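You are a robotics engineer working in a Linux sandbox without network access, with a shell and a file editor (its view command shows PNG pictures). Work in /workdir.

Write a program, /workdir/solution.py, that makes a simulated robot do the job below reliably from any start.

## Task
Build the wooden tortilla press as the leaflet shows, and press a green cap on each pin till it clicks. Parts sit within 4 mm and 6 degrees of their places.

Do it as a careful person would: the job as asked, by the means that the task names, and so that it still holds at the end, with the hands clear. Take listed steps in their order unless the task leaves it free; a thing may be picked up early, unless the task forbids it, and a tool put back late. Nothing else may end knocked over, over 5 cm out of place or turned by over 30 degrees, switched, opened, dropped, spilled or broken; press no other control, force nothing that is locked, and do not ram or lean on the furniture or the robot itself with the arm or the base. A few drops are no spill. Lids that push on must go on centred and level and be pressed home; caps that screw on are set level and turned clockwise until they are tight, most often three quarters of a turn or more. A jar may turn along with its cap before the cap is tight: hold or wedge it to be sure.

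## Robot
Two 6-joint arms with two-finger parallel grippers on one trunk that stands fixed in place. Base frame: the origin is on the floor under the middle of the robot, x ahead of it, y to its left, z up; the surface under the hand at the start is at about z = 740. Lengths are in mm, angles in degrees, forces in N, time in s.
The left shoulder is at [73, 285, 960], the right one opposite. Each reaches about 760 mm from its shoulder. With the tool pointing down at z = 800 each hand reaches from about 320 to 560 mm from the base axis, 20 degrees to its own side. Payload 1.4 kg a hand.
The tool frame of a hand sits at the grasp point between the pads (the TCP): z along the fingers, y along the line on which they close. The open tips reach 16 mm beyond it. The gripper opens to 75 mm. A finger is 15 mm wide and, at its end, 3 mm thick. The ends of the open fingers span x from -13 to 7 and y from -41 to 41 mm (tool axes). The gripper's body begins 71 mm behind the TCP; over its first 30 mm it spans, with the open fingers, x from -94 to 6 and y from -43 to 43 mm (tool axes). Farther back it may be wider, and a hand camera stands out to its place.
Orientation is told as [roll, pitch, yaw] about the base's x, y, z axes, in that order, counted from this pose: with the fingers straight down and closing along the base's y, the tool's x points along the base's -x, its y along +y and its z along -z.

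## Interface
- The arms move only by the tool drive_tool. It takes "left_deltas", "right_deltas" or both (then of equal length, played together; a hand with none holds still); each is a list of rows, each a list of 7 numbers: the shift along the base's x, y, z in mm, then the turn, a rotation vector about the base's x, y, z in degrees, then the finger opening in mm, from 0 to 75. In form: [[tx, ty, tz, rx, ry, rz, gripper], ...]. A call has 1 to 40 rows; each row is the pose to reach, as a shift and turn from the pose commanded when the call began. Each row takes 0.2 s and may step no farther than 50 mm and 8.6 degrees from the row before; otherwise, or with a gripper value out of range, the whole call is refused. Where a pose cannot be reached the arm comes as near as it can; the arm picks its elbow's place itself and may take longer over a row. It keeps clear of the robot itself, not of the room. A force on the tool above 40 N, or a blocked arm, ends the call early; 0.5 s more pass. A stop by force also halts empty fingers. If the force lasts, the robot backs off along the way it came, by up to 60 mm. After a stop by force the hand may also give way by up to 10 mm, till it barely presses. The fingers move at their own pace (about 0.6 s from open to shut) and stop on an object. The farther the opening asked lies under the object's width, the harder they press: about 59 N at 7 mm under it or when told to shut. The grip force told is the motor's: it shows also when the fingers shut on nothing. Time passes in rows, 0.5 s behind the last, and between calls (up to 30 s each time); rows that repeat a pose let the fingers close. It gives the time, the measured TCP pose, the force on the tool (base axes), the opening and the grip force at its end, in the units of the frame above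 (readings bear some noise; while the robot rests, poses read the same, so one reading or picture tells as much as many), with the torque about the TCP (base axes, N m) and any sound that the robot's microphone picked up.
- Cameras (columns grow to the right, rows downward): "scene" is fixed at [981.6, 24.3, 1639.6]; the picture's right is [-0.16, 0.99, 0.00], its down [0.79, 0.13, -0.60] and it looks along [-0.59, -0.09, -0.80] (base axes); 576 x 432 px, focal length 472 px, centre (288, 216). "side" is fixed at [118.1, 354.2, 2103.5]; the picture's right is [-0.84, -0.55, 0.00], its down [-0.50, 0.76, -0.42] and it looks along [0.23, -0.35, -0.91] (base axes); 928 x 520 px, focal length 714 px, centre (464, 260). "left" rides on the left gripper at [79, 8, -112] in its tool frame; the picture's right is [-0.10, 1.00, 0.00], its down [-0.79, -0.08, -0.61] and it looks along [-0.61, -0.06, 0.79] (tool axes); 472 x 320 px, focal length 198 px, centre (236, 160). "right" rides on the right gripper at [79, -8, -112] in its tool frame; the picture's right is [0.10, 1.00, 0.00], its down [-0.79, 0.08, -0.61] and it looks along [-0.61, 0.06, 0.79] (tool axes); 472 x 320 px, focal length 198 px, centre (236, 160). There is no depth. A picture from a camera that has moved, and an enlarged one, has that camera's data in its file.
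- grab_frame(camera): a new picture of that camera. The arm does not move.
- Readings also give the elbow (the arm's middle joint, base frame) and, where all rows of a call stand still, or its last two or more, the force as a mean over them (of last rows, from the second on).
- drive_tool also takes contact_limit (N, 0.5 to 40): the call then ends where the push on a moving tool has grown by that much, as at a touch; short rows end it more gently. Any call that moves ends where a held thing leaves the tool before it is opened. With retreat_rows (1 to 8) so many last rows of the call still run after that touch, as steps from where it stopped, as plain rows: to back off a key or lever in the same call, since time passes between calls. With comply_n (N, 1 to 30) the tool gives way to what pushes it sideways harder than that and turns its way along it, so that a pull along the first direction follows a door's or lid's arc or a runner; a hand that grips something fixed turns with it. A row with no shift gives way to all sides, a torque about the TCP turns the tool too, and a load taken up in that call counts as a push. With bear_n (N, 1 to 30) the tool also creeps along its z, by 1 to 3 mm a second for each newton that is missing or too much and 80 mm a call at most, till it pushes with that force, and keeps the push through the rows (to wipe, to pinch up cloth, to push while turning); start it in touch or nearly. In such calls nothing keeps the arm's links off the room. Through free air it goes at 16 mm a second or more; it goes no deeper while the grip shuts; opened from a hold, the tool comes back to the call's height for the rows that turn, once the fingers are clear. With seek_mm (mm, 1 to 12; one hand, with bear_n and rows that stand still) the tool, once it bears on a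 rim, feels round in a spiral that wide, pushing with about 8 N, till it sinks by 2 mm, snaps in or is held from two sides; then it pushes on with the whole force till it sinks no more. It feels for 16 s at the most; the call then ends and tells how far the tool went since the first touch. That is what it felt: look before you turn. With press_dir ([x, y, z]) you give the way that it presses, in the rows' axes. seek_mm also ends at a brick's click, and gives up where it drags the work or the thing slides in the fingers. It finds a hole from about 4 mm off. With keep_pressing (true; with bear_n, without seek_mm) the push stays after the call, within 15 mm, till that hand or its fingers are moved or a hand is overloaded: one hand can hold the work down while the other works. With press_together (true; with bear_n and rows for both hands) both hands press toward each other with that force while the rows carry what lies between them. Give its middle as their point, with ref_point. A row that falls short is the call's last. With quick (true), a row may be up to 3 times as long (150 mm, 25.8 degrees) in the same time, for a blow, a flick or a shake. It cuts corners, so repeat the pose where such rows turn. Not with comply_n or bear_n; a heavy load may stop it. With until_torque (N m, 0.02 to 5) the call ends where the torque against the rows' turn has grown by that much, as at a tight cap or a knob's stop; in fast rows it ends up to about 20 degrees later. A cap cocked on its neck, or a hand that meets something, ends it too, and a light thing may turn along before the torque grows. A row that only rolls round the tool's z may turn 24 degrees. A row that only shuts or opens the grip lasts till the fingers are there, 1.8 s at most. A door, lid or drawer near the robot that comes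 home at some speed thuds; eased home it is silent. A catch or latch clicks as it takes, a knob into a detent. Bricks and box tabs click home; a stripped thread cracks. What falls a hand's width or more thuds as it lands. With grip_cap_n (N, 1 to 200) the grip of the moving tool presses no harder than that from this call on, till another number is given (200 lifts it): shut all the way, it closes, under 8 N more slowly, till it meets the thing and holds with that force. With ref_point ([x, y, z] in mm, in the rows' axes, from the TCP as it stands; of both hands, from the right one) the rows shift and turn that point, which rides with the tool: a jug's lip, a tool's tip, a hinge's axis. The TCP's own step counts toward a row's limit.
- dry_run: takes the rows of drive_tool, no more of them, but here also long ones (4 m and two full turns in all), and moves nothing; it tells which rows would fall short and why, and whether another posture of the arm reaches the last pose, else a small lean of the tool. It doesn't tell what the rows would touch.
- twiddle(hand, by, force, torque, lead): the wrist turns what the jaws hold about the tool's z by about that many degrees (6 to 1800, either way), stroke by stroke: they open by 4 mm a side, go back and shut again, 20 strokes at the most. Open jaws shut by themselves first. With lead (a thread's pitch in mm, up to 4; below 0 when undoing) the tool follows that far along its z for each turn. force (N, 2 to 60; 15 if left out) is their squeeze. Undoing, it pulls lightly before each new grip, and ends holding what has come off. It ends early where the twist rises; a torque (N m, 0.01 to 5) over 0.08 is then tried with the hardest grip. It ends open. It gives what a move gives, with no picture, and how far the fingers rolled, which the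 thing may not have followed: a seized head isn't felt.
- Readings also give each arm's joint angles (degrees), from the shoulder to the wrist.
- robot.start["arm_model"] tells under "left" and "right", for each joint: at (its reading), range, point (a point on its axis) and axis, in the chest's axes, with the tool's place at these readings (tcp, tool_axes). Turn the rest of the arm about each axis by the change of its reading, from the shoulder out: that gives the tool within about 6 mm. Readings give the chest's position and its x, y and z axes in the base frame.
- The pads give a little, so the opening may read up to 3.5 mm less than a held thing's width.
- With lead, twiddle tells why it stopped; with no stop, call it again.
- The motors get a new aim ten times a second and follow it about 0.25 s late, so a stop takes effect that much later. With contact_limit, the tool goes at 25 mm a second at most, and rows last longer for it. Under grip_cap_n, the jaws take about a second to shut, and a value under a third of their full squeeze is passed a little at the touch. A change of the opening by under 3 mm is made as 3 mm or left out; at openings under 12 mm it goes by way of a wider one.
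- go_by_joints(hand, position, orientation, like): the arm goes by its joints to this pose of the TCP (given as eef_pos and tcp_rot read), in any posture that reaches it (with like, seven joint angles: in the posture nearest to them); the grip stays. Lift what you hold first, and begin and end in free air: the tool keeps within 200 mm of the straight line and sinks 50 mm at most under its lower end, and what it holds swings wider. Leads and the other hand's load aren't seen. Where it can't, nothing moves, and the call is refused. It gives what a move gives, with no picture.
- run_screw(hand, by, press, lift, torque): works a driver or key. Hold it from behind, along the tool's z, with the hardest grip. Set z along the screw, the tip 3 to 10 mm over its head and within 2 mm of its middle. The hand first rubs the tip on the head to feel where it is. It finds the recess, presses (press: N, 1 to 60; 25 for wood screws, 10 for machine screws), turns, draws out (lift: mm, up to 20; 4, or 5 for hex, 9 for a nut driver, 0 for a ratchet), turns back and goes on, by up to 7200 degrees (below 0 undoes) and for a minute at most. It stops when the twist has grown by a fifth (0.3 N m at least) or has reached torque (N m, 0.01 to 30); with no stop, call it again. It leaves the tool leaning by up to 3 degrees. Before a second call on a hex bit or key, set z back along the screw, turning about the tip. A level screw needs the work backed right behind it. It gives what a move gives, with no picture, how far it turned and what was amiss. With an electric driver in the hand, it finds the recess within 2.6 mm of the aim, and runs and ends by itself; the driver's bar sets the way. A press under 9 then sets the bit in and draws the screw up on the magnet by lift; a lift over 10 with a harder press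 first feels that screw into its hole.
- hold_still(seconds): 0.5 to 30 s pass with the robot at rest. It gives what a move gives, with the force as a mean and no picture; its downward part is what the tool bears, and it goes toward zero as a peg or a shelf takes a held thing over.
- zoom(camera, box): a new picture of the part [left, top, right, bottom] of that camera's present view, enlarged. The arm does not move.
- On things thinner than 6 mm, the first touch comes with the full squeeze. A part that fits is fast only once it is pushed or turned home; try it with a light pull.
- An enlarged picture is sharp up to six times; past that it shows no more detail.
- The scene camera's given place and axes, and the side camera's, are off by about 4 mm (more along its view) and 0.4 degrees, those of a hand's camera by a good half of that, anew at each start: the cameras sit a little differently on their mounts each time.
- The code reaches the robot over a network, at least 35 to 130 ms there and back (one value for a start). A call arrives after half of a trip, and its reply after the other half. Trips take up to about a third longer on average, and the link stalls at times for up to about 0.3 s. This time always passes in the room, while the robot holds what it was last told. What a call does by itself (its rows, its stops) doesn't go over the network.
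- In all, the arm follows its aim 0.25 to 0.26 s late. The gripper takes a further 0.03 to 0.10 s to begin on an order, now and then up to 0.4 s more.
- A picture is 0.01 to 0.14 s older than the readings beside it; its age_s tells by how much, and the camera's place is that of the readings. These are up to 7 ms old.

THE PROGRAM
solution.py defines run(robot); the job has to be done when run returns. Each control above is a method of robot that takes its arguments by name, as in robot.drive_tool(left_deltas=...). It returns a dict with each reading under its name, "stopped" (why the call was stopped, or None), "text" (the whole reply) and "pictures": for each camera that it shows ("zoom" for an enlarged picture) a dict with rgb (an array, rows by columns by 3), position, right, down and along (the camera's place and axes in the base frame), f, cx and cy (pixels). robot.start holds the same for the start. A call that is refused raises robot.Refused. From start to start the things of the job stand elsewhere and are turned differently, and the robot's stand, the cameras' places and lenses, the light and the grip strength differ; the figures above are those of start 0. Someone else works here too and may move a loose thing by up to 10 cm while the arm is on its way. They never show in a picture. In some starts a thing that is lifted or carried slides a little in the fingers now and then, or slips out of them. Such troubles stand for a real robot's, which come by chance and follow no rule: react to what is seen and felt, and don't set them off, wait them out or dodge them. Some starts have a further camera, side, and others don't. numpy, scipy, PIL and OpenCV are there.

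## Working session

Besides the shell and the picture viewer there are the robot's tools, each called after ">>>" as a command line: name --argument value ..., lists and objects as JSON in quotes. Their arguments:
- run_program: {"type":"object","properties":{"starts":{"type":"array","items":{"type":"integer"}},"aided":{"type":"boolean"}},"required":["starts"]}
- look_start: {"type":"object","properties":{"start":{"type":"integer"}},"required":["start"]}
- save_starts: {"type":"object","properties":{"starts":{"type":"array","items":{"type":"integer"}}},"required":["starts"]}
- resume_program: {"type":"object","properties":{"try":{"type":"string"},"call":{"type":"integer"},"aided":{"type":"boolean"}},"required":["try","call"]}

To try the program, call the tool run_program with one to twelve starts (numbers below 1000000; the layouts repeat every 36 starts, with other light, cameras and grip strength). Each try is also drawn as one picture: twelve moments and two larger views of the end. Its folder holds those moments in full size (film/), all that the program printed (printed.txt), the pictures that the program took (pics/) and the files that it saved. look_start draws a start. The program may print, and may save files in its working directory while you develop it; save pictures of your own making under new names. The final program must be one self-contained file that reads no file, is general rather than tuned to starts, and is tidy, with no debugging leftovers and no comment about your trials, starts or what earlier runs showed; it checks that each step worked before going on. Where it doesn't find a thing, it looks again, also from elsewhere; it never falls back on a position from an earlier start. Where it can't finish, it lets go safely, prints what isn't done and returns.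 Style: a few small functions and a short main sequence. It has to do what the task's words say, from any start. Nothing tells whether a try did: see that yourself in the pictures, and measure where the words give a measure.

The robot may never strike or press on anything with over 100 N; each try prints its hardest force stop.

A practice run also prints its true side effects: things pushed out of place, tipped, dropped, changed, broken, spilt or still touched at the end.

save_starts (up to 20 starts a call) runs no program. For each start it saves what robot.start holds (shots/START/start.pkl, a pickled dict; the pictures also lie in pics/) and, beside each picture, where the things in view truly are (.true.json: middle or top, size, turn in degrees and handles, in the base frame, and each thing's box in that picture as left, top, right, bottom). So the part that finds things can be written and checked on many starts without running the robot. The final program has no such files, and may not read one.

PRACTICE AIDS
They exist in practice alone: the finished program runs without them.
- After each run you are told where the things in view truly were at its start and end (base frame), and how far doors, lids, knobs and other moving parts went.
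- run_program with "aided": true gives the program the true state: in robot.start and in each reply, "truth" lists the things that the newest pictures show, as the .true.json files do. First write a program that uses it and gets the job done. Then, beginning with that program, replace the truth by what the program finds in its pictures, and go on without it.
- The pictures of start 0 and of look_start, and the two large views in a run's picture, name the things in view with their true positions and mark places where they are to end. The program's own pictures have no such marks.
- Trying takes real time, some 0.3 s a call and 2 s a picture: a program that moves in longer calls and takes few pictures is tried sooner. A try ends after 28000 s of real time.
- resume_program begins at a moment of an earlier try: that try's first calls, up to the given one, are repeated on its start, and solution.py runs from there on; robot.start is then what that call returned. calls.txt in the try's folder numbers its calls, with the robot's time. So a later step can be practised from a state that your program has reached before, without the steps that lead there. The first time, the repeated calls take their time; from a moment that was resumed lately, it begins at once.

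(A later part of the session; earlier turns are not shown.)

View /workdir/m.png

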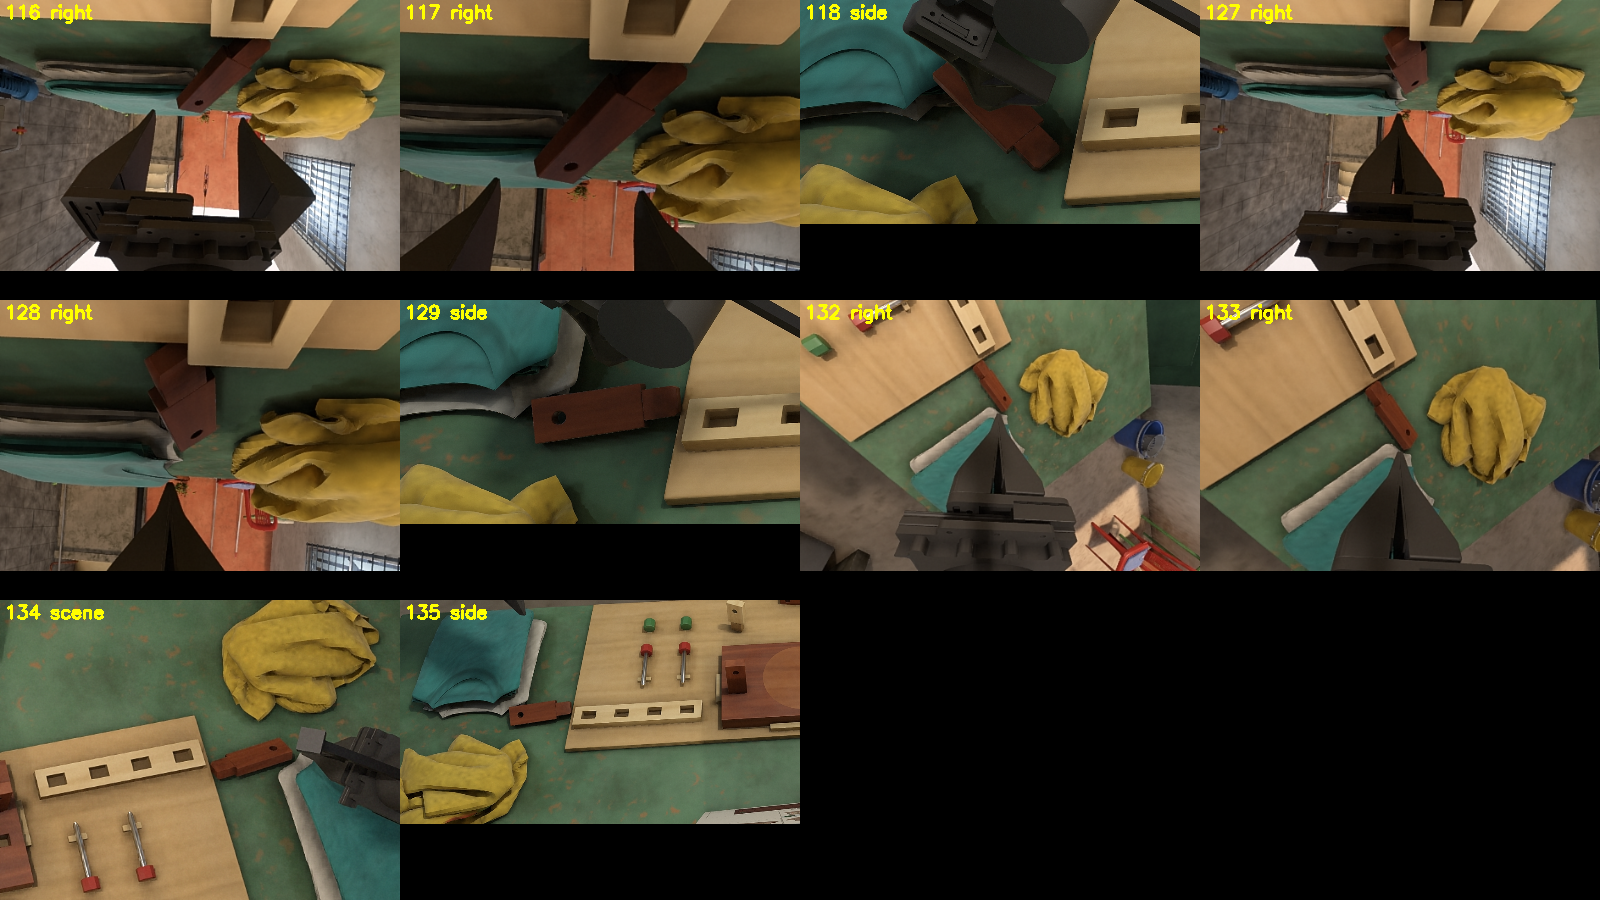

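```bash
cd /workdir; ls; cat build.sh; wc -l lib/*.py; cat xe.py; cat devlog.py
```

```text
__pycache__
an1.py
an2.py
an3.py
an4.py
an5.py
an6.py
an7.py
build.sh
cache
cal0.pkl
cal1.pkl
cal2.pkl
cal4.pkl
cal_test.py
cams0.pkl
ck.py
devlog.py
dimfit.py
dims.py
dry.py
ed.py
grip.py
kin0.py
lib
lib_v1
lib_v2
load.py
logtools.py
lst.py
m.png
m1.png
mkviews.py
mkworld.py
mont.py
nn.sh
par.sh
pics
pics.py
rect.py
runs
shots
showlog.py
solution.py
src
start0
t1.py
t10.py
t11.py
t12.py
t13.py
t14.py
t15.py
t16.py
t17.py
t18.py
t19.py
t2.py
t20.py
t21.py
t22.py
t23.py
t24.py
t25.py
t26.py
t3.py
t4.py
t5.py
t6.py
t7.py
t8.py
t9.py
vis0.py
xa.py
xb.py
xc.py
xcommon.py
xd.py
xe.py
xf.py
xg.py
xh.py
#!/bin/bash
# usage: build.sh [extra files...]  -> solution.py
cd /workdir
cat lib/a_geometry.py lib/b_shapes.py lib/c_vision.py lib/b2_parts.py lib/d_arm.py lib/e_rig.py lib/f_motion.py lib/g_look.py $(ls lib/[h-y]_*.py 2>/dev/null) "$@" > solution.py
python3 -m py_compile solution.py && wc -l solution.py
   82 lib/a_geometry.py
   81 lib/b2_parts.py
  118 lib/b_shapes.py
  189 lib/c_vision.py
  163 lib/d_arm.py
   99 lib/e_rig.py
  138 lib/f_motion.py
   81 lib/g_look.py
  195 lib/h_find.py
   61 lib/i_survey.py
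  168 lib/j_plan.py
   75 lib/k_jobs.py
  145 lib/l_handle.py
   52 lib/m_cap.py
   94 lib/n_main.py
   12 lib/z_run.py
 1753 total
def run(robot):
    rig=resume(robot)
    try:
        if rig is None:
            rig=Rig(robot);rig.jobs=leaflet_steps();find_stage(rig)
        for job in rig.jobs:
            if job.part: continue
            complete(rig,job);checkpoint(rig,job.name)
    except (Setback,robot.Refused) as e: print('GAVE UP',e);note('GAVE UP',e)
    stand_clear(rig,([j for j in rig.jobs if not j.part] or rig.jobs)[0]);note('END')
import pickle as _pickle,sys as _sys,types as _types,os as _os,copy as _copy
class _Logged:
    def __init__(s,r):
        s._r=r;s.start=r.start;s.Refused=r.Refused;s._f=open('log.pkl','wb');_pickle.dump(s._pack(r.start),s._f);s.calls=0
    def _pack(s,d):
        d=dict(d)
        if d.get('pictures'): d['pictures']={k:dict(p,rgb=None) for k,p in d['pictures'].items()}
        return d
    def __getattr__(s,n):
        def call(**k):
            s.calls+=1;_calls[0]=s.calls
            try: r=getattr(s._r,n)(**k)
            except s._r.Refused as e:
                _pickle.dump((n,k,str(e)),s._f);s._f.flush();raise
            _pickle.dump((n,k,s._pack(r)),s._f);s._f.flush();return r
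        return call
_notes=[None];_calls=[0]
def note(*a):
    if _notes[0] is None: _notes[0]=open(globals().get('NOTES','notes.txt'),'w')
    with np.printoptions(precision=1,suppress=True,linewidth=250): print(_calls[0],*[round(float(x),2) if isinstance(x,(float,np.floating)) else x for x in a],file=_notes[0],flush=True)
_G=globals()
class _P(_pickle.Pickler):
    def persistent_id(s,o):
        if isinstance(o,type) and _G.get(o.__name__) is o and o.__name__ in('Rig','Arm','Body','Part','Shape','Job','View'): return o.__name__
        if isinstance(o,_Logged) or type(o).__name__=='Replay': return 'None'
    def reducer_override(s,o):
        if type(o).__name__ in('Rig','Arm','Body','Part','Shape','Job','View'): return object.__new__,(type(o),),o.__dict__
        return NotImplemented
class _U(_pickle.Unpickler):
    def persistent_load(s,n): return _G.get(n)
def _key(r): return '%.1f_%.1f_%.1f'%(r['time'],r['left_eef_pos'][0],r['right_eef_pos'][0])
def checkpoint(rig,tag):
    if type(rig.robot).__name__=='Replay': rig.robot.hold_still(seconds=.5);return
    r=rig.robot.hold_still(seconds=.5);rig.calls=rig.robot.calls
    lenses=rig.lenses;rig.lenses={k:dict(p,rgb=np.zeros(p['rgb'].shape,np.uint8)[:,:,:1]) for k,p in lenses.items()}
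    import gzip
    with gzip.open(f'ck_{_key(r)}.pkl','wb') as f: _P(f).dump(rig)
    rig.lenses=lenses;note('CHECKPOINT',tag,r['time'])
def resume(robot):
    import glob,gzip
    if robot.start['time']<.3: return None
    rig=_U(gzip.open(min(sorted(glob.glob('/workdir/runs/*/ck_*.pkl'))[::-1],key=lambda f:np.abs(np.array(f.split('ck_')[1][:-4].split('_'),float)-np.array(_key(robot.start).split('_'),float))@(5,1,1)))).load();rig.robot=robot;robot.calls=_calls[0]=rig.calls
    for p,q in zip(rig.parts,make_parts()): p.__dict__.update({k:v for k,v in q.__dict__.items() if k not in('local','cov','parent','last_seen','unsure','fitted')})
    for p in rig.parts: p.__dict__.setdefault('unsure',False);p.__dict__.setdefault('fitted',any(j.part is p for j in rig.jobs))
    rig.__dict__.setdefault('keep_out',[])
    jobs=leaflet_steps()
    for j,o in zip(jobs,rig.jobs): j.part=o.part
    rig.jobs=jobs
    return rig
_run=run
def run(robot): _run(robot if type(robot).__name__=='Replay' else _Logged(robot))
```

```bash
cd /workdir; cat lib/a_geometry.py lib/b_shapes.py lib/b2_parts.py
```

```text
"""Builds the wooden tortilla press: posts, lid, pin, lever, pin, caps.

The cameras match the edges of known shapes, which places the parts and calibrates the arms.
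Lengths are in mm and angles in degrees; a pose is a 4x4 matrix in the base frame.
"""
import contextlib
import dataclasses
import functools
import itertools

import cv2
import numpy as np
from numpy.linalg import inv, norm
from scipy.linalg import block_diag
from scipy.spatial.transform import Rotation

X, Y, Z = np.eye(3)
RAD = np.pi / 180
RANDOM = np.random.default_rng(0)


class Setback(Exception):
    """A step did not work out."""


# ---------------------------------------------------------------- geometry

def pose(shift=(0, 0, 0), turn=(0, 0, 0)):
    """Pose(s) from shift(s) and rotation vector(s)."""
    shift, turn = np.broadcast_arrays(np.asarray(shift, float), np.asarray(turn, float))
    T = np.zeros(shift.shape[:-1] + (4, 4))
    T[..., :3, :3] = Rotation.from_rotvec(turn.reshape(-1, 3) * RAD).as_matrix().reshape(shift.shape + (3,))
    T[..., :3, 3], T[..., 3, 3] = shift, 1
    return T


def spin(axis, angle):
    return pose(turn=np.multiply.outer(angle, axis))


def rotvec(T):
    R = T[..., :3, :3]
    return Rotation.from_matrix(R.reshape(-1, 3, 3)).as_rotvec().reshape(R.shape[:-1]) / RAD


def gap(A, B):
    """Shift and turn that lead from A to B, in A's axes."""
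    D = inv(A) @ B
    return np.concatenate([D[..., :3, 3], rotvec(D)], -1)


def nudge(T, step):
    return T @ pose(step[..., :3], step[..., 3:])


def carry(T, points):
    """Points (n, 3) as placed by the pose(s) T."""
    return np.asarray(points, float) @ T[..., :3, :3].swapaxes(-1, -2) + T[..., None, :3, 3]


def moved(T, shift):
    return pose(shift) @ T


def between(A, B, count):
    """Poses on the straight way from A to B, without A."""
    return nudge(A, np.outer(np.arange(1, count + 1) / count, gap(A, B)))


def unit(v):
    return v / np.maximum(norm(v, axis=-1, keepdims=True), 1e-9)


def spread(shift, turn):
    """Covariance of a pose from its deviations in shift and in turn."""
    return np.diag(np.r_[np.broadcast_to(shift, 3), np.broadcast_to(turn, 3)] ** 2.0)


def grid(*axes):
    return np.array(list(itertools.product(*axes)), float)


# ---------------------------------------------------------------- shapes

class Shape:
    """Boxes that fill a thing, and points along the edges that a camera sees of it."""

    def __init__(self, boxes, edges=(), step=1.5, pitch=14):
        self.boxes = np.array(boxes, float)
        rows = [np.zeros((0, 12))]
        for number, (a, b, outward, radius, opening) in enumerate(edges):
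            count = max(1, round(norm(b - a) / step))
            points = a + np.outer((np.arange(count) + .5) / count, b - a)
            rows.append(np.c_[points, np.tile(np.r_[unit(b - a), outward, radius, opening, number], (count, 1))])
        rows = np.vstack(rows)
        self.points, self.along, self.outward = rows[:, :3], rows[:, 3:6], rows[:, 6:9]
        self.radius, self.opening, self.edge = rows[:, 9], rows[:, 10], rows[:, 11].astype(int)
        self.flat = ~self.outward.any(1) & (self.radius == 0)
        self.hole = self.points[self.flat].sum(0, keepdims=True) / max(1, self.flat.sum())
        self.core = self.boxes[0].mean(0) + np.ptp(self.boxes[0], axis=0) * grid(*[(-0.25, 0.25)] * 3)
        self.skin = np.unique(np.vstack([box_skin(*box, pitch) for box in self.boxes]), axis=0)
        self.middle, self.half = (self.skin.max(0) + self.skin.min(0)) / 2, np.ptp(self.skin, axis=0) / 2


def box_skin(low, high, pitch):
    points = grid(*(np.linspace(a, b, int(np.ceil((b - a) / pitch)) + 1) for a, b in zip(low, high)))
    return points[((points == low) | (points == high)).any(1)]


def prism(outline, axis, low, high, radius=0.0, ends=(0, 1)):
    """Rounded edges of a convex outline (counter-clockwise about the axis) drawn out from low to high."""
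    up = np.eye(3)[axis]
    corners = np.roll(np.c_[np.zeros(len(outline)), outline], axis, 1)
    normals = unit(np.cross(np.roll(corners, -1, 0) - corners, up))
    lines = [(c + low * up, c + high * up, m, n) for c, m, n in zip(corners, normals, np.roll(normals, 1, 0))]
    for end in ends:
        rim = corners + (low, high)[end] * up
        lines += [(a, b, n, (2 * end - 1) * up) for a, b, n in zip(rim, np.roll(rim, -1, 0), normals)]
    edges = []
    for a, b, m, n in lines:
        inset, trim = radius * (m + n) / (1 + m @ n), radius * unit(b - a)
        edges.append((a - inset + trim, b - inset - trim, unit(m + n), radius, norm(m - n) / 2))
    return edges


def rectangle(low, high):
    return np.array([low[:2], (high[0], low[1]), high[:2], (low[0], high[1])], float)


def block(low, high, radius=0.0, ends=(0, 1)):
    return prism(rectangle(low, high), 2, low[2], high[2], radius, ends)


def polygon(radius, sides):
    angles = (np.arange(sides) + .5) * 2 * np.pi / sides
    return radius * np.c_[np.cos(angles), np.sin(angles)]


def mark(outline, axis, centre):
    """A flat outline on a face: the rim of a hole, or a print."""
    corners = np.roll(np.c_[np.zeros(len(outline)), outline], axis, 1) + centre
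    return [(a, b, np.zeros(3), 0, 0) for a, b in zip(corners, np.roll(corners, -1, 0))]


def bore(half, y, z, radius=4.7):
    return [edge for x in (-half, half) for edge in mark(polygon(radius, 12), 0, (x, y, z))]


def rod(start, end, radius):
    return [(start * X, end * X, np.zeros(3), side * radius, 0) for side in (-1, 1)]


def stage_shape():
    """The work board with its rack, stops and pin rests, and the press bed on it."""
    bed, plank = ((-80, -140, 0), (80, 140, 28)), ((-230, -400, -12), (100, 400, 0))
    blocks = [((27, -390, 0), (63, -175, 13.8)), ((81, -60, 0), (91, 60, 9.6)), ((-91, -60, 0), (-81, 60, 9.6)),
              ((-30, 141, 0), (30, 151, 9.6)), ((-30, -151, 0), (30, -141, 9.6))]
    rests = [((-33, y - 10, 0), (-27, y + 10, 6)) for y in (-210, -280)]
    edges = block(*bed, 1) + block(*plank, 1) + [edge for box in blocks for edge in block(*box, 0.2, ends=[1])]
    edges += mark(polygon(68, 48), 2, (0, 0, 28))
    for x, y in grid((-21.8, 21.8), (-112, 112)):
        edges += mark(rectangle((-7.3, -11.3), (7.3, 11.3)), 2, (x, y, 28))
    for y in (-200, -255, -310, -365):
        edges += mark(rectangle((-7.8, -11.8), (7.8, 11.8)), 2, (45, y, 13.8))
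    return Shape([bed, plank] + blocks + rests, edges, 2)


def leaflet_shape():
    face = (-151, -210, -3), (151, 210, 0)
    return Shape([face], block(*face, ends=[1]), 4, 40)


def post_shape(height):
    top, shoulder = height / 2, 23.8 - height / 2
    body, tenon = ((-6.9, -15.85, shoulder), (6.9, 15.85, top)), ((-6.9, -10.75, -top), (6.9, 10.75, shoulder))
    flush = lambda edge: edge[0][2] < shoulder + 1 and abs(edge[0][1] - edge[1][1]) > 20
    edges = [edge for edge in block(*body, 0.7) if not flush(edge)] + block(*tenon, 0.7, ends=[0])
    return Shape([body, tenon], edges + bore(6.9, 0, top - 17.5))


def lid_shape():
    plate, batten = ((-80, -80, 0), (80, 80, 21.5)), ((-13.9, -72, 21.5), (13.9, 126.7, 46))
    return Shape([plate, batten], block(*plate, 3) + block(*batten, 0.5) + bore(13.9, 112, 33.6))


def lever_shape():
    box = (-14, -138.5, -12), (14, 138.5, 12)
    return Shape([box], block(*box, 2.2) + bore(14, -123.5, 0))


def pin_shape():
    edges = prism(polygon(10.9, 8), 0, -44, -28, 0.8) + rod(-27, 39, 3.85) + mark(polygon(2.2, 8), 0, (44, 0, 0))
    return Shape([((-44, -9, -9), (-28, 9, 9)), ((-28, -3.5, -3.5), (44, 3.5, 3.5))], edges, 1)


def cap_shape():
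    edges = prism(polygon(10.9, 8), 0, -9.3, 9.3, 0.6) + mark(polygon(4.4, 12), 0, (-9.3, 0, 0))
    return Shape([((-9.3, -9, -9), (9.3, 9, 9))], edges, 1)


# ---------------------------------------------------------------- the parts

LIGHT, DARK = ((0.18, 0.09), (-0.34, 0.12)), ((0.46, 0.13), (-0.3, 0.17))
RED, GREEN, WHITE = ((0.78, 0.18), (-0.09, 0.11)), ((-0.34, 0.09), (-0.36, 0.1)), ((0.07, 0.12), (-0.1, 0.12))
PINCH, FINGERTIP = pose([(-3, 0, 8), (7, 0, 16)])  # the pads' middle and their foremost corner, in the tool's frame


class Part(Body):
    """A loose thing, with its hue, the ways it can rest and be gripped, and its weight in N."""

    def __init__(self, name, shape, hue, rests, grips=(), weight=0):
        super().__init__(name, shape)
        self.hue, self.weight = hue, weight
        self.last_seen, self.unsure, self.fitted = None, False, False
        self.grips, self.widths, self.costs = (np.array([grip[k] for grip in grips]) for k in range(3))
        radius = norm(shape.skin, axis=1).max()
        self.grain, self.guesses = 4 if radius < 200 else 8, 40 if radius < 20 else 12
        self.yaw_step = min(20, 2.2 * self.grain / radius / RAD)
        self.rests = grounded(shape, pose(turn=rests))
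        leans = [spin(axis, angle) @ T for T in self.rests for axis in (X, Y) for angle in (-25, 25)]
        self.leans = grounded(shape, np.array(leans))


def grounded(shape, poses):
    return moved(poses, -carry(poses, shape.skin)[..., 2].min(-1)[:, None] * Z)


def grips(closing, down, width, points, tilts, reach):
    """Tool poses in a part's frame whose fingers reach that far down past a point, with their widths and costs.

    A positive tilt leans the hand toward its camera.
    """
    ends, found = gripper_shape(0).skin[gripper_shape(0).skin[:, 2] > -1], []
    for sign, point, tilt in itertools.product((1, -1), points, tilts):
        axes = np.array([np.cross(sign * closing, down), sign * closing, down]).T
        T = pose(point, rotvec(axes)) @ spin(Y, -tilt) @ inv(PINCH)
        found.append((moved(T, (reach - ((carry(T, ends) - point) @ down).max()) * down), width, ((tilt - 10) / 60) ** 2))
    return found


def all_round(ways, axis, step):
    return [(S @ T, *rest) for S in spin(axis, np.arange(0, 360, step)) for T, *rest in ways]


def make_post(name, height, hue):
    top, spots = [height / 2 * Z], np.outer((height / 2 - 18, 0, 20 - height / 2), Z)
    ways = grips(X, -Z, 14, top, range(-60, 61, 10), 26) + grips(Y, -Z, 32, top, range(-60, 61, 10), 26)
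    flat = grips(Y, X, 32, spots, (-30, -15, 0, 15, 25, 35, 45), 5) + grips(X, Y, 14, spots, range(-30, 46, 15), 12)
    rests = [0 * X, 180 * X, 90 * X, -90 * X, 90 * Y, -90 * Y]
    return Part(name, post_shape(height), hue, rests, ways + all_round(flat, Z, 180), height / 350)


def make_lid():
    ways = grips(X, -Z, 28, [(0, y, 35) for y in (4, -12, 20)], range(-30, 51, 10), 10)
    return Part('lid', lid_shape(), DARK, [0 * X], ways, 4.0)


def make_lever():
    ways = grips(X, -Z, 28, np.outer((0, -30, 30), Y), range(-30, 51, 10), 8)
    return Part('lever', lever_shape(), DARK, [0 * X, 90 * Y], all_round(ways, Y, 180), 1.3)


def make_pin():
    ways = grips(Y, -Z, 20, [-39 * X], range(-10, 51, 10), 7.5)
    return Part('pin', pin_shape(), RED, [0 * X], all_round(ways, X, 45), 0.35)


def make_cap():
    ways = grips(Y, -Z, 20, [3 * X, 8 * X], range(-45, 46, 15), 7.5)
    return Part('cap', cap_shape(), GREEN, [0 * X, 90 * Y, -90 * Y], all_round(ways, X, 45), 0.1)


def make_leaflet():
    return Part('leaflet', leaflet_shape(), WHITE, [-60 * Y])


def make_parts():
    posts = [make_post(*kind) for kind in [('tall post', 99.8, DARK)] * 2 + [('short post', 74.6, LIGHT)] * 2]
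    return [make_leaflet(), make_lid(), make_lever(), make_pin(), make_pin(), make_cap(), make_cap(), *posts]
```

```bash
cd /workdir; cat lib/c_vision.py lib/d_arm.py
```

```text
# ---------------------------------------------------------------- measuring in pictures

class Body:
    """A thing or a camera with its pose and that pose's covariance; a held thing rides on a hand's camera."""

    def __init__(self, name, shape=None, local=None, cov=None):
        self.name, self.shape, self.local, self.cov, self.parent = name, shape, local, cov, None

    @property
    def T(self):
        return self.local if self.parent is None else self.parent.T @ self.local

    def attach(self, parent):
        T = self.T
        self.parent, self.local = parent, T if parent is None else inv(parent.T) @ T


class View:
    """A picture, with the camera that took it and the solids that hid things from it then."""

    def __init__(self, picture, camera, blockers=()):
        self.camera, self.blockers, self.rgb = camera, list(blockers), picture['rgb']
        self.f, self.centre = picture['f'], np.array([picture['cx'], picture['cy']])
        self.size = np.array(self.rgb.shape[1::-1])
        self.image = cv2.GaussianBlur(self.rgb.astype(np.float32), (0, 0), 0.7)

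    def project(self, points):
        x, y, z = (inv(self.camera.T)[:3, :3] @ points.T).astype(np.float32) + np.float32(inv(self.camera.T)[:3, 3:])
        depth = np.maximum(z, 1)
        return np.array([self.f * x / depth + self.centre[0], self.f * y / depth + self.centre[1]]).T, depth

    def holds(self, pixels, depth, border=5):
        (u, v), (width, height) = pixels.T, self.size - border
        return (u > border) & (v > border) & (u < width) & (v < height) & (depth > 20)


def first_hit(eye, points, bodies, shrink=0.0):
    """For each ray from the eye, at which share of the way to its point it first meets one of the bodies."""
    share, ways = np.full(len(points), np.inf), unit(points - eye)
    for body in bodies:
        T = inv(body.T)
        start = T[:3, :3] @ eye + T[:3, 3]
        towards = (body.shape.middle - start) @ T[:3, :3]
        rays = np.flatnonzero((ways @ towards) ** 2 > towards @ towards - body.shape.half @ body.shape.half)
        if len(rays):
            slowness = 1 / (T[:3, :3] @ (points[rays] - eye).T + 1e-9)
            boxes = body.shape.boxes + np.array([[shrink], [-shrink]]) - start
            a, b = (boxes[:, k].T[..., None] * slowness[:, None] for k in (0, 1))
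            near, far = functools.reduce(np.maximum, np.minimum(a, b)), functools.reduce(np.minimum, np.maximum(a, b))
            share[rays] = np.minimum(share[rays], np.where((near < far) & (near > 0), near, np.inf).min(0))
    return share


def outline(view, body, chosen=slice(None)):
    """Where the body's rounded edges show: world points, pixels, depths, normals in the picture, blur in mm."""
    shape, T, camera = body.shape, body.T, view.camera.T
    points = carry(T, shape.points[chosen])
    along, outward = shape.along[chosen] @ T[:3, :3].T, shape.outward[chosen] @ T[:3, :3].T
    across = np.cross(along, unit(points - camera[:3, 3]))
    slant = norm(across, axis=1)
    across = unit(across)
    facing = np.sum(outward * np.cross(along, across), 1)
    crease = facing > shape.opening[chosen] + 1e-6
    side = np.where(np.sum(across * outward, 1, keepdims=True) < 0, -across, across)
    points = points + np.where(crease[:, None], outward, side) * shape.radius[chosen, None]
    shows = (facing >= -shape.opening[chosen]) & (slant > 0.2)
    return points, *view.project(points), unit(across @ camera[:3, :2]), crease * shape.radius[chosen] / 2, shows


def visible_edges(view, body, solids, spacing=5):
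    """Numbers of the body's edge points that the view shows, a few pixels apart."""
    points, pixels, depth, _, _, shows = outline(view, body)
    chosen = np.flatnonzero(shows & view.holds(pixels, depth))
    cell = (pixels[chosen] // spacing).astype(int) @ (1, 1000) + body.shape.edge[chosen] * 1000000
    chosen = chosen[np.unique(cell, return_index=True)[1]]
    return chosen[first_hit(view.camera.T[:3, 3], points[chosen], solids + view.blockers, 0.7) > 1]


def edge_peaks(view, pixels, normals, reach, most=6):
    """Offsets and strengths of the clearest changes of colour across each expected edge."""
    offsets = np.arange(-reach - 1, reach + 1.1, 0.5)
    line = pixels[:, None] + offsets[:, None] * normals[:, None] - 0.5
    beside = (normals[:, ::-1] * (-1.5, 1.5))[:, None]
    colours = sum(cv2.remap(view.image, np.float32(line + k * beside), None, cv2.INTER_LINEAR,
                            borderMode=cv2.BORDER_REPLICATE) for k in (-1, 0, 1)) / 3
    change = (colours[:, 2:] - colours[:, :-2]) / (cv2.blur(colours, (13, 1))[:, 1:-1] + 12)
    grey = change.mean(-1)
    strength = np.sqrt(grey ** 2 + 3 * ((change - grey[..., None]) ** 2).sum(-1))
    before, here, after = strength[:, :-2], strength[:, 1:-1], strength[:, 2:]
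    peak = np.where((here > before) & (here >= after) & (here > 0.025), here, 0)
    where = offsets[2:-2] + np.clip((before - after) / np.minimum(before - 2 * here + after, -1e-9), -2, 2) / 4
    best = np.argsort(-peak, 1)[:, :most]
    peak = np.take_along_axis(peak, best, 1)
    return np.take_along_axis(where, best, 1), peak / (peak + 0.12)


def measure(view, body, solids, free, prior, doubt):
    """The body's edge points in a view: how they move with the free poses, and where edges lie near them."""
    chosen = visible_edges(view, body, solids)
    if not len(chosen):
        return None
    points, pixels, depth, normals, blur, _ = outline(view, body, chosen)
    pull = np.c_[normals, -np.sum((pixels - view.centre) * normals, 1) / view.f] * (view.f / depth)[:, None]
    pull = pull @ view.camera.T[:3, :3].T
    slopes = np.zeros((len(chosen), len(free), 6))
    for mover, sign in ((body, 1), (body.parent, 1), (view.camera, -1)):
        if mover in free:
            R, origin = mover.T[:3, :3], mover.T[:3, 3]
            slopes[:, free.index(mover)] += sign * np.c_[pull @ R, np.cross(points - origin, pull) @ R * RAD]
    slopes = slopes.reshape(len(chosen), -1)
    noise = np.hypot(0.6, (0.15 + blur) * view.f / depth)
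    width = np.sqrt(np.sum(slopes @ prior * slopes, 1))
    offsets, strengths = edge_peaks(view, pixels, normals, int(np.clip(2.5 * np.median(np.hypot(noise, doubt * width)) + 1, 3, 40)))
    edge = body.shape.edge[chosen]
    weight = 1 / (1 + np.bincount(edge)[edge] / 6)
    return slopes, offsets, strengths, noise, width, weight


def fit(views, bodies, free, solids=None, doubts=(1, 0.3, 0.05)):
    """Adjusts the free poses till the bodies' edges lie on those in the views.

    Returns, for each view and body, how well each edge point agrees with the picture.
    """
    prior, starts = block_diag(*[b.cov for b in free]), [b.local for b in free]
    state = np.zeros(len(prior))
    for doubt in doubts:
        found = {(v, b): m for v in views for b in bodies
                 if (m := measure(v, b, solids or bodies, free, prior, doubt))}
        if not found:
            return {}
        slopes, offsets, strengths, noise, width, weight = map(np.concatenate, zip(*found.values()))
        step = np.zeros(len(prior))
        for share in np.linspace(doubt, doubt * 0.3, 8):
            sigma = np.hypot(noise, share * width)
            votes = strengths * np.exp(-0.5 * ((offsets - (slopes @ step)[:, None]) / sigma[:, None]) ** 2)
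            votes /= votes.sum(1, keepdims=True) + 0.08
            agreed = votes.sum(1)
            trust = weight / np.hypot(noise, share * width / 3) ** 2
            information = (slopes.T * (agreed * trust)) @ slopes + inv(prior)
            step = np.linalg.solve(information, slopes.T @ (trust * (votes * offsets).sum(1)) - inv(prior) @ state)
        state += step
        for body, start, change in zip(free, starts, state.reshape(-1, 6)):
            body.local = nudge(start, change)
    for k, body in enumerate(free):
        body.cov = inv(information)[6 * k:6 * k + 6, 6 * k:6 * k + 6]
    pieces = np.split(agreed, np.cumsum([len(m[0]) for m in found.values()])[:-1])
    return dict(zip(found, pieces))


def agreement(found, body):
    """The share of the body's expected edges that the pictures bear out, and their number."""
    agreed = np.concatenate([[]] + [piece for key, piece in found.items() if key[1] is body])
    return agreed.sum() / (len(agreed) + 1e-3), len(agreed)


# ---------------------------------------------------------------- searching in pictures

def edge_maps(view, normals, blur, mask=1):
    """For each direction across an edge, how clearly such an edge passes near each pixel."""
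    logs = np.log(view.image + 12)
    grey = logs.mean(-1, keepdims=True)
    logs = np.dstack([grey, (logs - grey) * 1.7])
    dx, dy = cv2.Sobel(logs, -1, 1, 0) / 4, cv2.Sobel(logs, -1, 0, 1) / 4
    xx, xy, yy = (np.einsum('ijk,ijk->ij', a, b) * mask for a, b in ((dx, dx), (dx, dy), (dy, dy)))
    maps = []
    for u, v in normals:
        lead = np.maximum((xx - yy) * (u * u - v * v) + 4 * xy * u * v, 0) / (u * u + v * v + 1e-6) / np.sqrt(xx + yy + 1e-6)
        clear = cv2.dilate(np.float32(lead / (lead + 0.1)), np.ones((2 * int(blur - 0.3) + 1,) * 2))
        maps.append(cv2.GaussianBlur(clear, (0, 0), 0.7 * blur))
    return maps


def swivel(view, bodies):
    """Turns the view's camera, within its doubt, to where the bodies' edges agree best with the picture."""
    found = [outline(view, body, visible_edges(view, body, bodies, 12)) for body in bodies]
    points, normals = (np.vstack([f[k] for f in found]) for k in (0, 3))
    if len(points) < 20:
        return
    local = carry(inv(view.camera.T), points)
    span = 2.5 * np.sqrt(np.diag(view.camera.cov)[3:] + np.diag(view.camera.cov)[:3].max() / (np.median(local[:, 2]) * RAD) ** 2)
    pitch = 2.5 / view.f / RAD
    turns = grid(*(np.arange(-np.ceil(s / p), np.ceil(s / p) + 1) * p for s, p in zip(span, (pitch, pitch, 2.5 * pitch))))
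    seen = np.float32(local) @ np.float32(pose(turn=turns)[:, :3, :3])
    pixels = np.clip(view.f * seen[..., :2] / seen[..., 2:] + view.centre, 0, view.size - 1).astype(int)
    direction = np.round(np.arctan2(normals[:, 1], normals[:, 0]) * 8 / np.pi).astype(int) % 8
    scores = np.array(edge_maps(view, spin(Z, np.arange(8) * 22.5)[:, :2, 0], 2))[direction, pixels[..., 1], pixels[..., 0]].mean(1)
    view.camera.local = view.camera.local @ pose(turn=turns[scores.argmax()])


# ---------------------------------------------------------------- the arms

LOWER = np.array([-148, -88, 2, -88, 2, -118.])
UPPER = np.array([173, 118, 175, 88, 178, 118.])
FRICTION = np.array([0.28, 0.45, 0.3, 0.65, 0.68, 0.5])  # degrees by which a joint trails its aim
LOAD_FRICTION = np.array([0, 0.085, 0.07, 0.15, 0.15, 0])  # and by how many more for each N m
JUMP = np.array([0.06, 0.15, 0.25, 0.18, 0.15, 0.18])  # degrees by which a sticking joint misses a short step
STIFFNESS = np.array([80, 80, 80, 10, 10, 10]) * 1000 * RAD  # N mm for each degree
WRIST_TO_TOOL = pose((44, 0, 166.3))
LINK_SHAPES = {1: Shape([((-45, -50, -40), (45, 50, 305))], pitch=40), 2: Shape([((-100, -45, -35), (35, 45, 280))], pitch=40),
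               3: Shape([((-70, -38, 35), (70, 38, 108)), ((-35, -45, -35), (35, 45, 40))], pitch=25),
               6: Shape([((-14, -14, -126), (78, 14, -108)), ((76, -20, -130), (105, 20, -100))])}
OFFSET, DRIFT, SAG, PLAY, BASE, MOUNT = (slice(k, k + 6) for k in range(0, 36, 6))
DOUBTS = np.r_[1, 1, 1, 3, 3, 3, [0.08] * 6, 0.1, 0.2, 0.2, 0.5, 0.5, 0.5, [0.08] * 6,
               10, 10, 5, 0.7, 0.7, 0.7, 2.5, 2.5, 2.5, 0.3, 0.3, 0.3]


@functools.cache
def gripper_shape(width):
    boxes = [((-96, -52, -86), (9, 52, -58)), ((-92, -30, -140), (-14, 30, -86))]
    for back, front in itertools.pairwise((-58, -46, -37, -28, -20, -12, -6, 0, 5, 10, 13, 16)):
        heel = np.interp(back, (-51, -37, -22, 0, 16), (-93, -55, -40, -20, -7))
        thickness = np.interp(back, (-55, 0, 16), (27, 7, 3))
        boxes += [((heel, y, back), (7, y + thickness, front)) for y in (width / 2, -width / 2 - thickness)]
    return Shape(boxes)


def weight_torques(q):
    """Roughly what the arm's own weight asks of each joint, in N m."""
    upper, fore, hand = np.moveaxis(np.cumsum(q[..., 1:4], -1) * RAD, -1, 0)
    side = (q[..., 4] - 90) * RAD
    wrist = (1.07 + 0.55 * np.cos(side)) * np.sin(hand)
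    elbow = wrist + 4.9 * np.sin(fore) - 1.4 * np.cos(fore)
    return np.stack([0 * side, elbow + 8.5 * np.sin(upper), elbow, wrist, 0.55 * np.cos(hand) * np.sin(side), 0 * side], -1)


def picture_pose(picture):
    axes = np.array([picture['right'], picture['down'], picture['along']]).T
    return pose(picture['position'], rotvec(axes))


def leverage(T, frame, shift=np.zeros(3), turn=np.zeros(3)):
    """How the pose T moves, in its own axes, when a frame that carries it shifts and turns in that frame's axes."""
    D = inv(T) @ frame
    shift, turn = D[:3, :3] @ shift, D[:3, :3] @ turn
    return np.r_[shift + np.cross(D[:3, 3], turn) * RAD, turn]


class Arm:
    """One arm: its kinematics, and a running estimate of how far it truly is from what its motors read."""

    def __init__(self, name, start):
        self.name, self.sign = name, 1 if name == 'right' else -1
        self.stand = pose((60, -300 * self.sign, 960))
        self.axes = (self.sign * Z, Y, Y, Y, self.sign * X, self.sign * Z)
        self.errors, self.cov = np.zeros(36), np.diag(DOUBTS ** 2)
        self.mount = inv(self.told_pose(start)) @ picture_pose(start['pictures'][name])
        self.camera = Body(name)
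        self.q = np.delete(start[name + '_joint angles'], 2)
        self.lean, self.drags, self.grip, self.held = np.zeros(6), np.zeros((2, 6)), 75.0, None
        self.read(start)
        self.aim = self.q

    def told_pose(self, reply):
        T = pose(reply[self.name + '_eef_pos'])
        T[:3, :3] = Rotation.from_euler('xyz', reply[self.name + '_tcp_rot'], degrees=True).as_matrix() * (-1, 1, -1)
        return T

    def frames(self, q, stand):
        """The frames of the six joints and of the tool."""
        shifts = ((0, 0, 0), (20, 0, 0), (0, 0, 264), (-60, 0, 245), (0, 0, 74), (0, 0, 0))
        angles = np.moveaxis(q - (0, 0, 0, 0, 90, 0), -1, 0)
        steps = [pose(shift, np.multiply.outer(angle, axis)) for shift, angle, axis in zip(shifts, angles, self.axes)]
        return list(itertools.accumulate([stand, *steps, WRIST_TO_TOOL], np.matmul))[1:]

    def ideal_tool(self, q):
        return self.frames(q, self.stand)[-1]

    def bend(self, q):
        """True joint angles less the read ones."""
        e = self.errors
        return e[OFFSET] + e[DRIFT] + e[SAG] * weight_torques(q) + e[PLAY] * self.lean

    def true_frames(self, q):
        return self.frames(q + self.bend(q), nudge(self.stand, self.errors[BASE]))

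    def jacobian(self, frames, T):
        return np.array([leverage(T, frame, turn=axis) for frame, axis in zip(frames, self.axes)]).T

    def solve(self, T):
        """Joint readings at which the tool truly stands at the pose(s) T; NaN where it cannot."""
        W = inv(nudge(self.stand, self.errors[BASE])) @ T @ inv(WRIST_TO_TOOL)
        x, y, z = np.moveaxis(W[..., :3, 3], -1, 0)
        swing = np.arctan2(y, x)
        M = spin(Z, -swing / RAD) @ W
        pitch = np.arctan2(M[..., 0, 2], M[..., 2, 2]) % (2 * np.pi)
        out, up, forearm = np.hypot(x, y) - 20 - 74 * np.sin(pitch), z - 74 * np.cos(pitch), np.hypot(60, 245)
        cosine = (out ** 2 + up ** 2 - 264 ** 2 - forearm ** 2) / (2 * 264 * forearm)
        fold = np.arccos(np.clip(cosine, -1, 1))
        shoulder = np.arctan2(out, up) - np.arctan2(forearm * np.sin(fold), 264 + forearm * cosine)
        elbow = fold + np.arctan2(60, 245)
        q = np.stack([self.sign * swing, shoulder, elbow, pitch - shoulder - elbow,
                      np.pi / 2 - self.sign * np.arcsin(np.clip(M[..., 1, 2], -1, 1)),
                      self.sign * np.arctan2(M[..., 1, 0], M[..., 1, 1])], -1) / RAD
        return np.where(np.abs(cosine)[..., None] < 1, q - self.bend(q), np.nan)

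    def read(self, reply):
        """Takes in a reply's readings; the tool's read pose refines the rounded joint angles."""
        q = np.delete(reply[self.name + '_joint angles'], 2)
        frames = self.frames(q, self.stand)
        rows = np.vstack([np.eye(6), self.jacobian(frames, frames[-1]) * np.repeat([[0.4], [1]], 3, 0)])
        miss = gap(frames[-1], self.told_pose(reply)) * np.repeat([0.4, 1], 3)
        q = q + np.linalg.lstsq(rows, np.r_[np.zeros(6), miss], rcond=None)[0]
        keep = np.ones(36)
        keep[DRIFT] = np.exp(-norm(q - self.q) / 25)
        self.errors, self.cov = self.errors * keep, self.cov * np.outer(keep, keep) + np.diag(DOUBTS ** 2 * (1 - keep ** 2))
        self.lean = np.where(np.abs(q - self.q) > 0.15, np.sign(q - self.q), self.lean)
        self.q, self.width = q, reply[self.name + '_width']
        self.predict()

    def predict(self):
        frames = self.true_frames(self.q)
        self.tool = frames[-1]
        self.expected = self.camera.local = nudge(self.tool @ self.mount, self.errors[MOUNT])
        J, stand = self.jacobian(frames, self.expected), nudge(self.stand, self.errors[BASE])
        base = np.array([leverage(self.expected, stand, unit6[:3], unit6[3:]) for unit6 in np.eye(6)]).T
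        self.slopes = np.hstack([J, J, J * weight_torques(self.q), J * self.lean, base, np.eye(6)])
        self.camera.cov = self.slopes @ self.cov @ self.slopes.T + spread(0.1, 0.02)

    def learn(self):
        """Passes what the pictures told of the camera's pose on to the estimate of the errors."""
        before = self.slopes @ self.cov @ self.slopes.T + spread(0.1, 0.02)
        gain = self.cov @ self.slopes.T @ inv(before)
        self.errors = self.errors + gain @ gap(self.expected, self.camera.local)
        self.cov = self.cov - gain @ (before - self.camera.cov) @ gain.T
        self.predict()

    def solids(self, q=None, width=None):
        """The gripper and the links, at one posture or at many."""
        frames = self.true_frames(self.q if q is None else q)
        hand = Body(self.name, gripper_shape(round(self.width if width is None else width)), frames[-1])
        return [hand] + [Body(self.name, shape, frames[k]) for k, shape in LINK_SHAPES.items()]

    def lag(self, q, way):
        """By how much the joints trail their aims when they go that way, from -1 to 1."""
        learnt = self.drags[0] * (1 - way) / 2 + self.drags[1] * (1 + way) / 2
        return way * (FRICTION + LOAD_FRICTION * np.abs(weight_torques(q))) + learnt

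    def give(self, q, force, tip):
        """How far beyond q the soft joints must aim to push with a force at the tip, and to bear the load."""
        frames = self.true_frames(q)
        loads = [(force, frames[-1] @ tip)]
        if self.held:
            loads.append((self.held.weight * Z, frames[-1] @ self.grasp()))
        torques = sum(np.stack([np.sum(np.cross(T[..., :3, 3] - frame[..., :3, 3], push) * (frame[..., :3, :3] @ axis), -1)
                                for frame, axis in zip(frames, self.axes)], -1) for push, T in loads)
        return torques / STIFFNESS

    def grasp(self):
        """The held part's pose in the tool's frame."""
        return inv(self.tool) @ self.held.T
```

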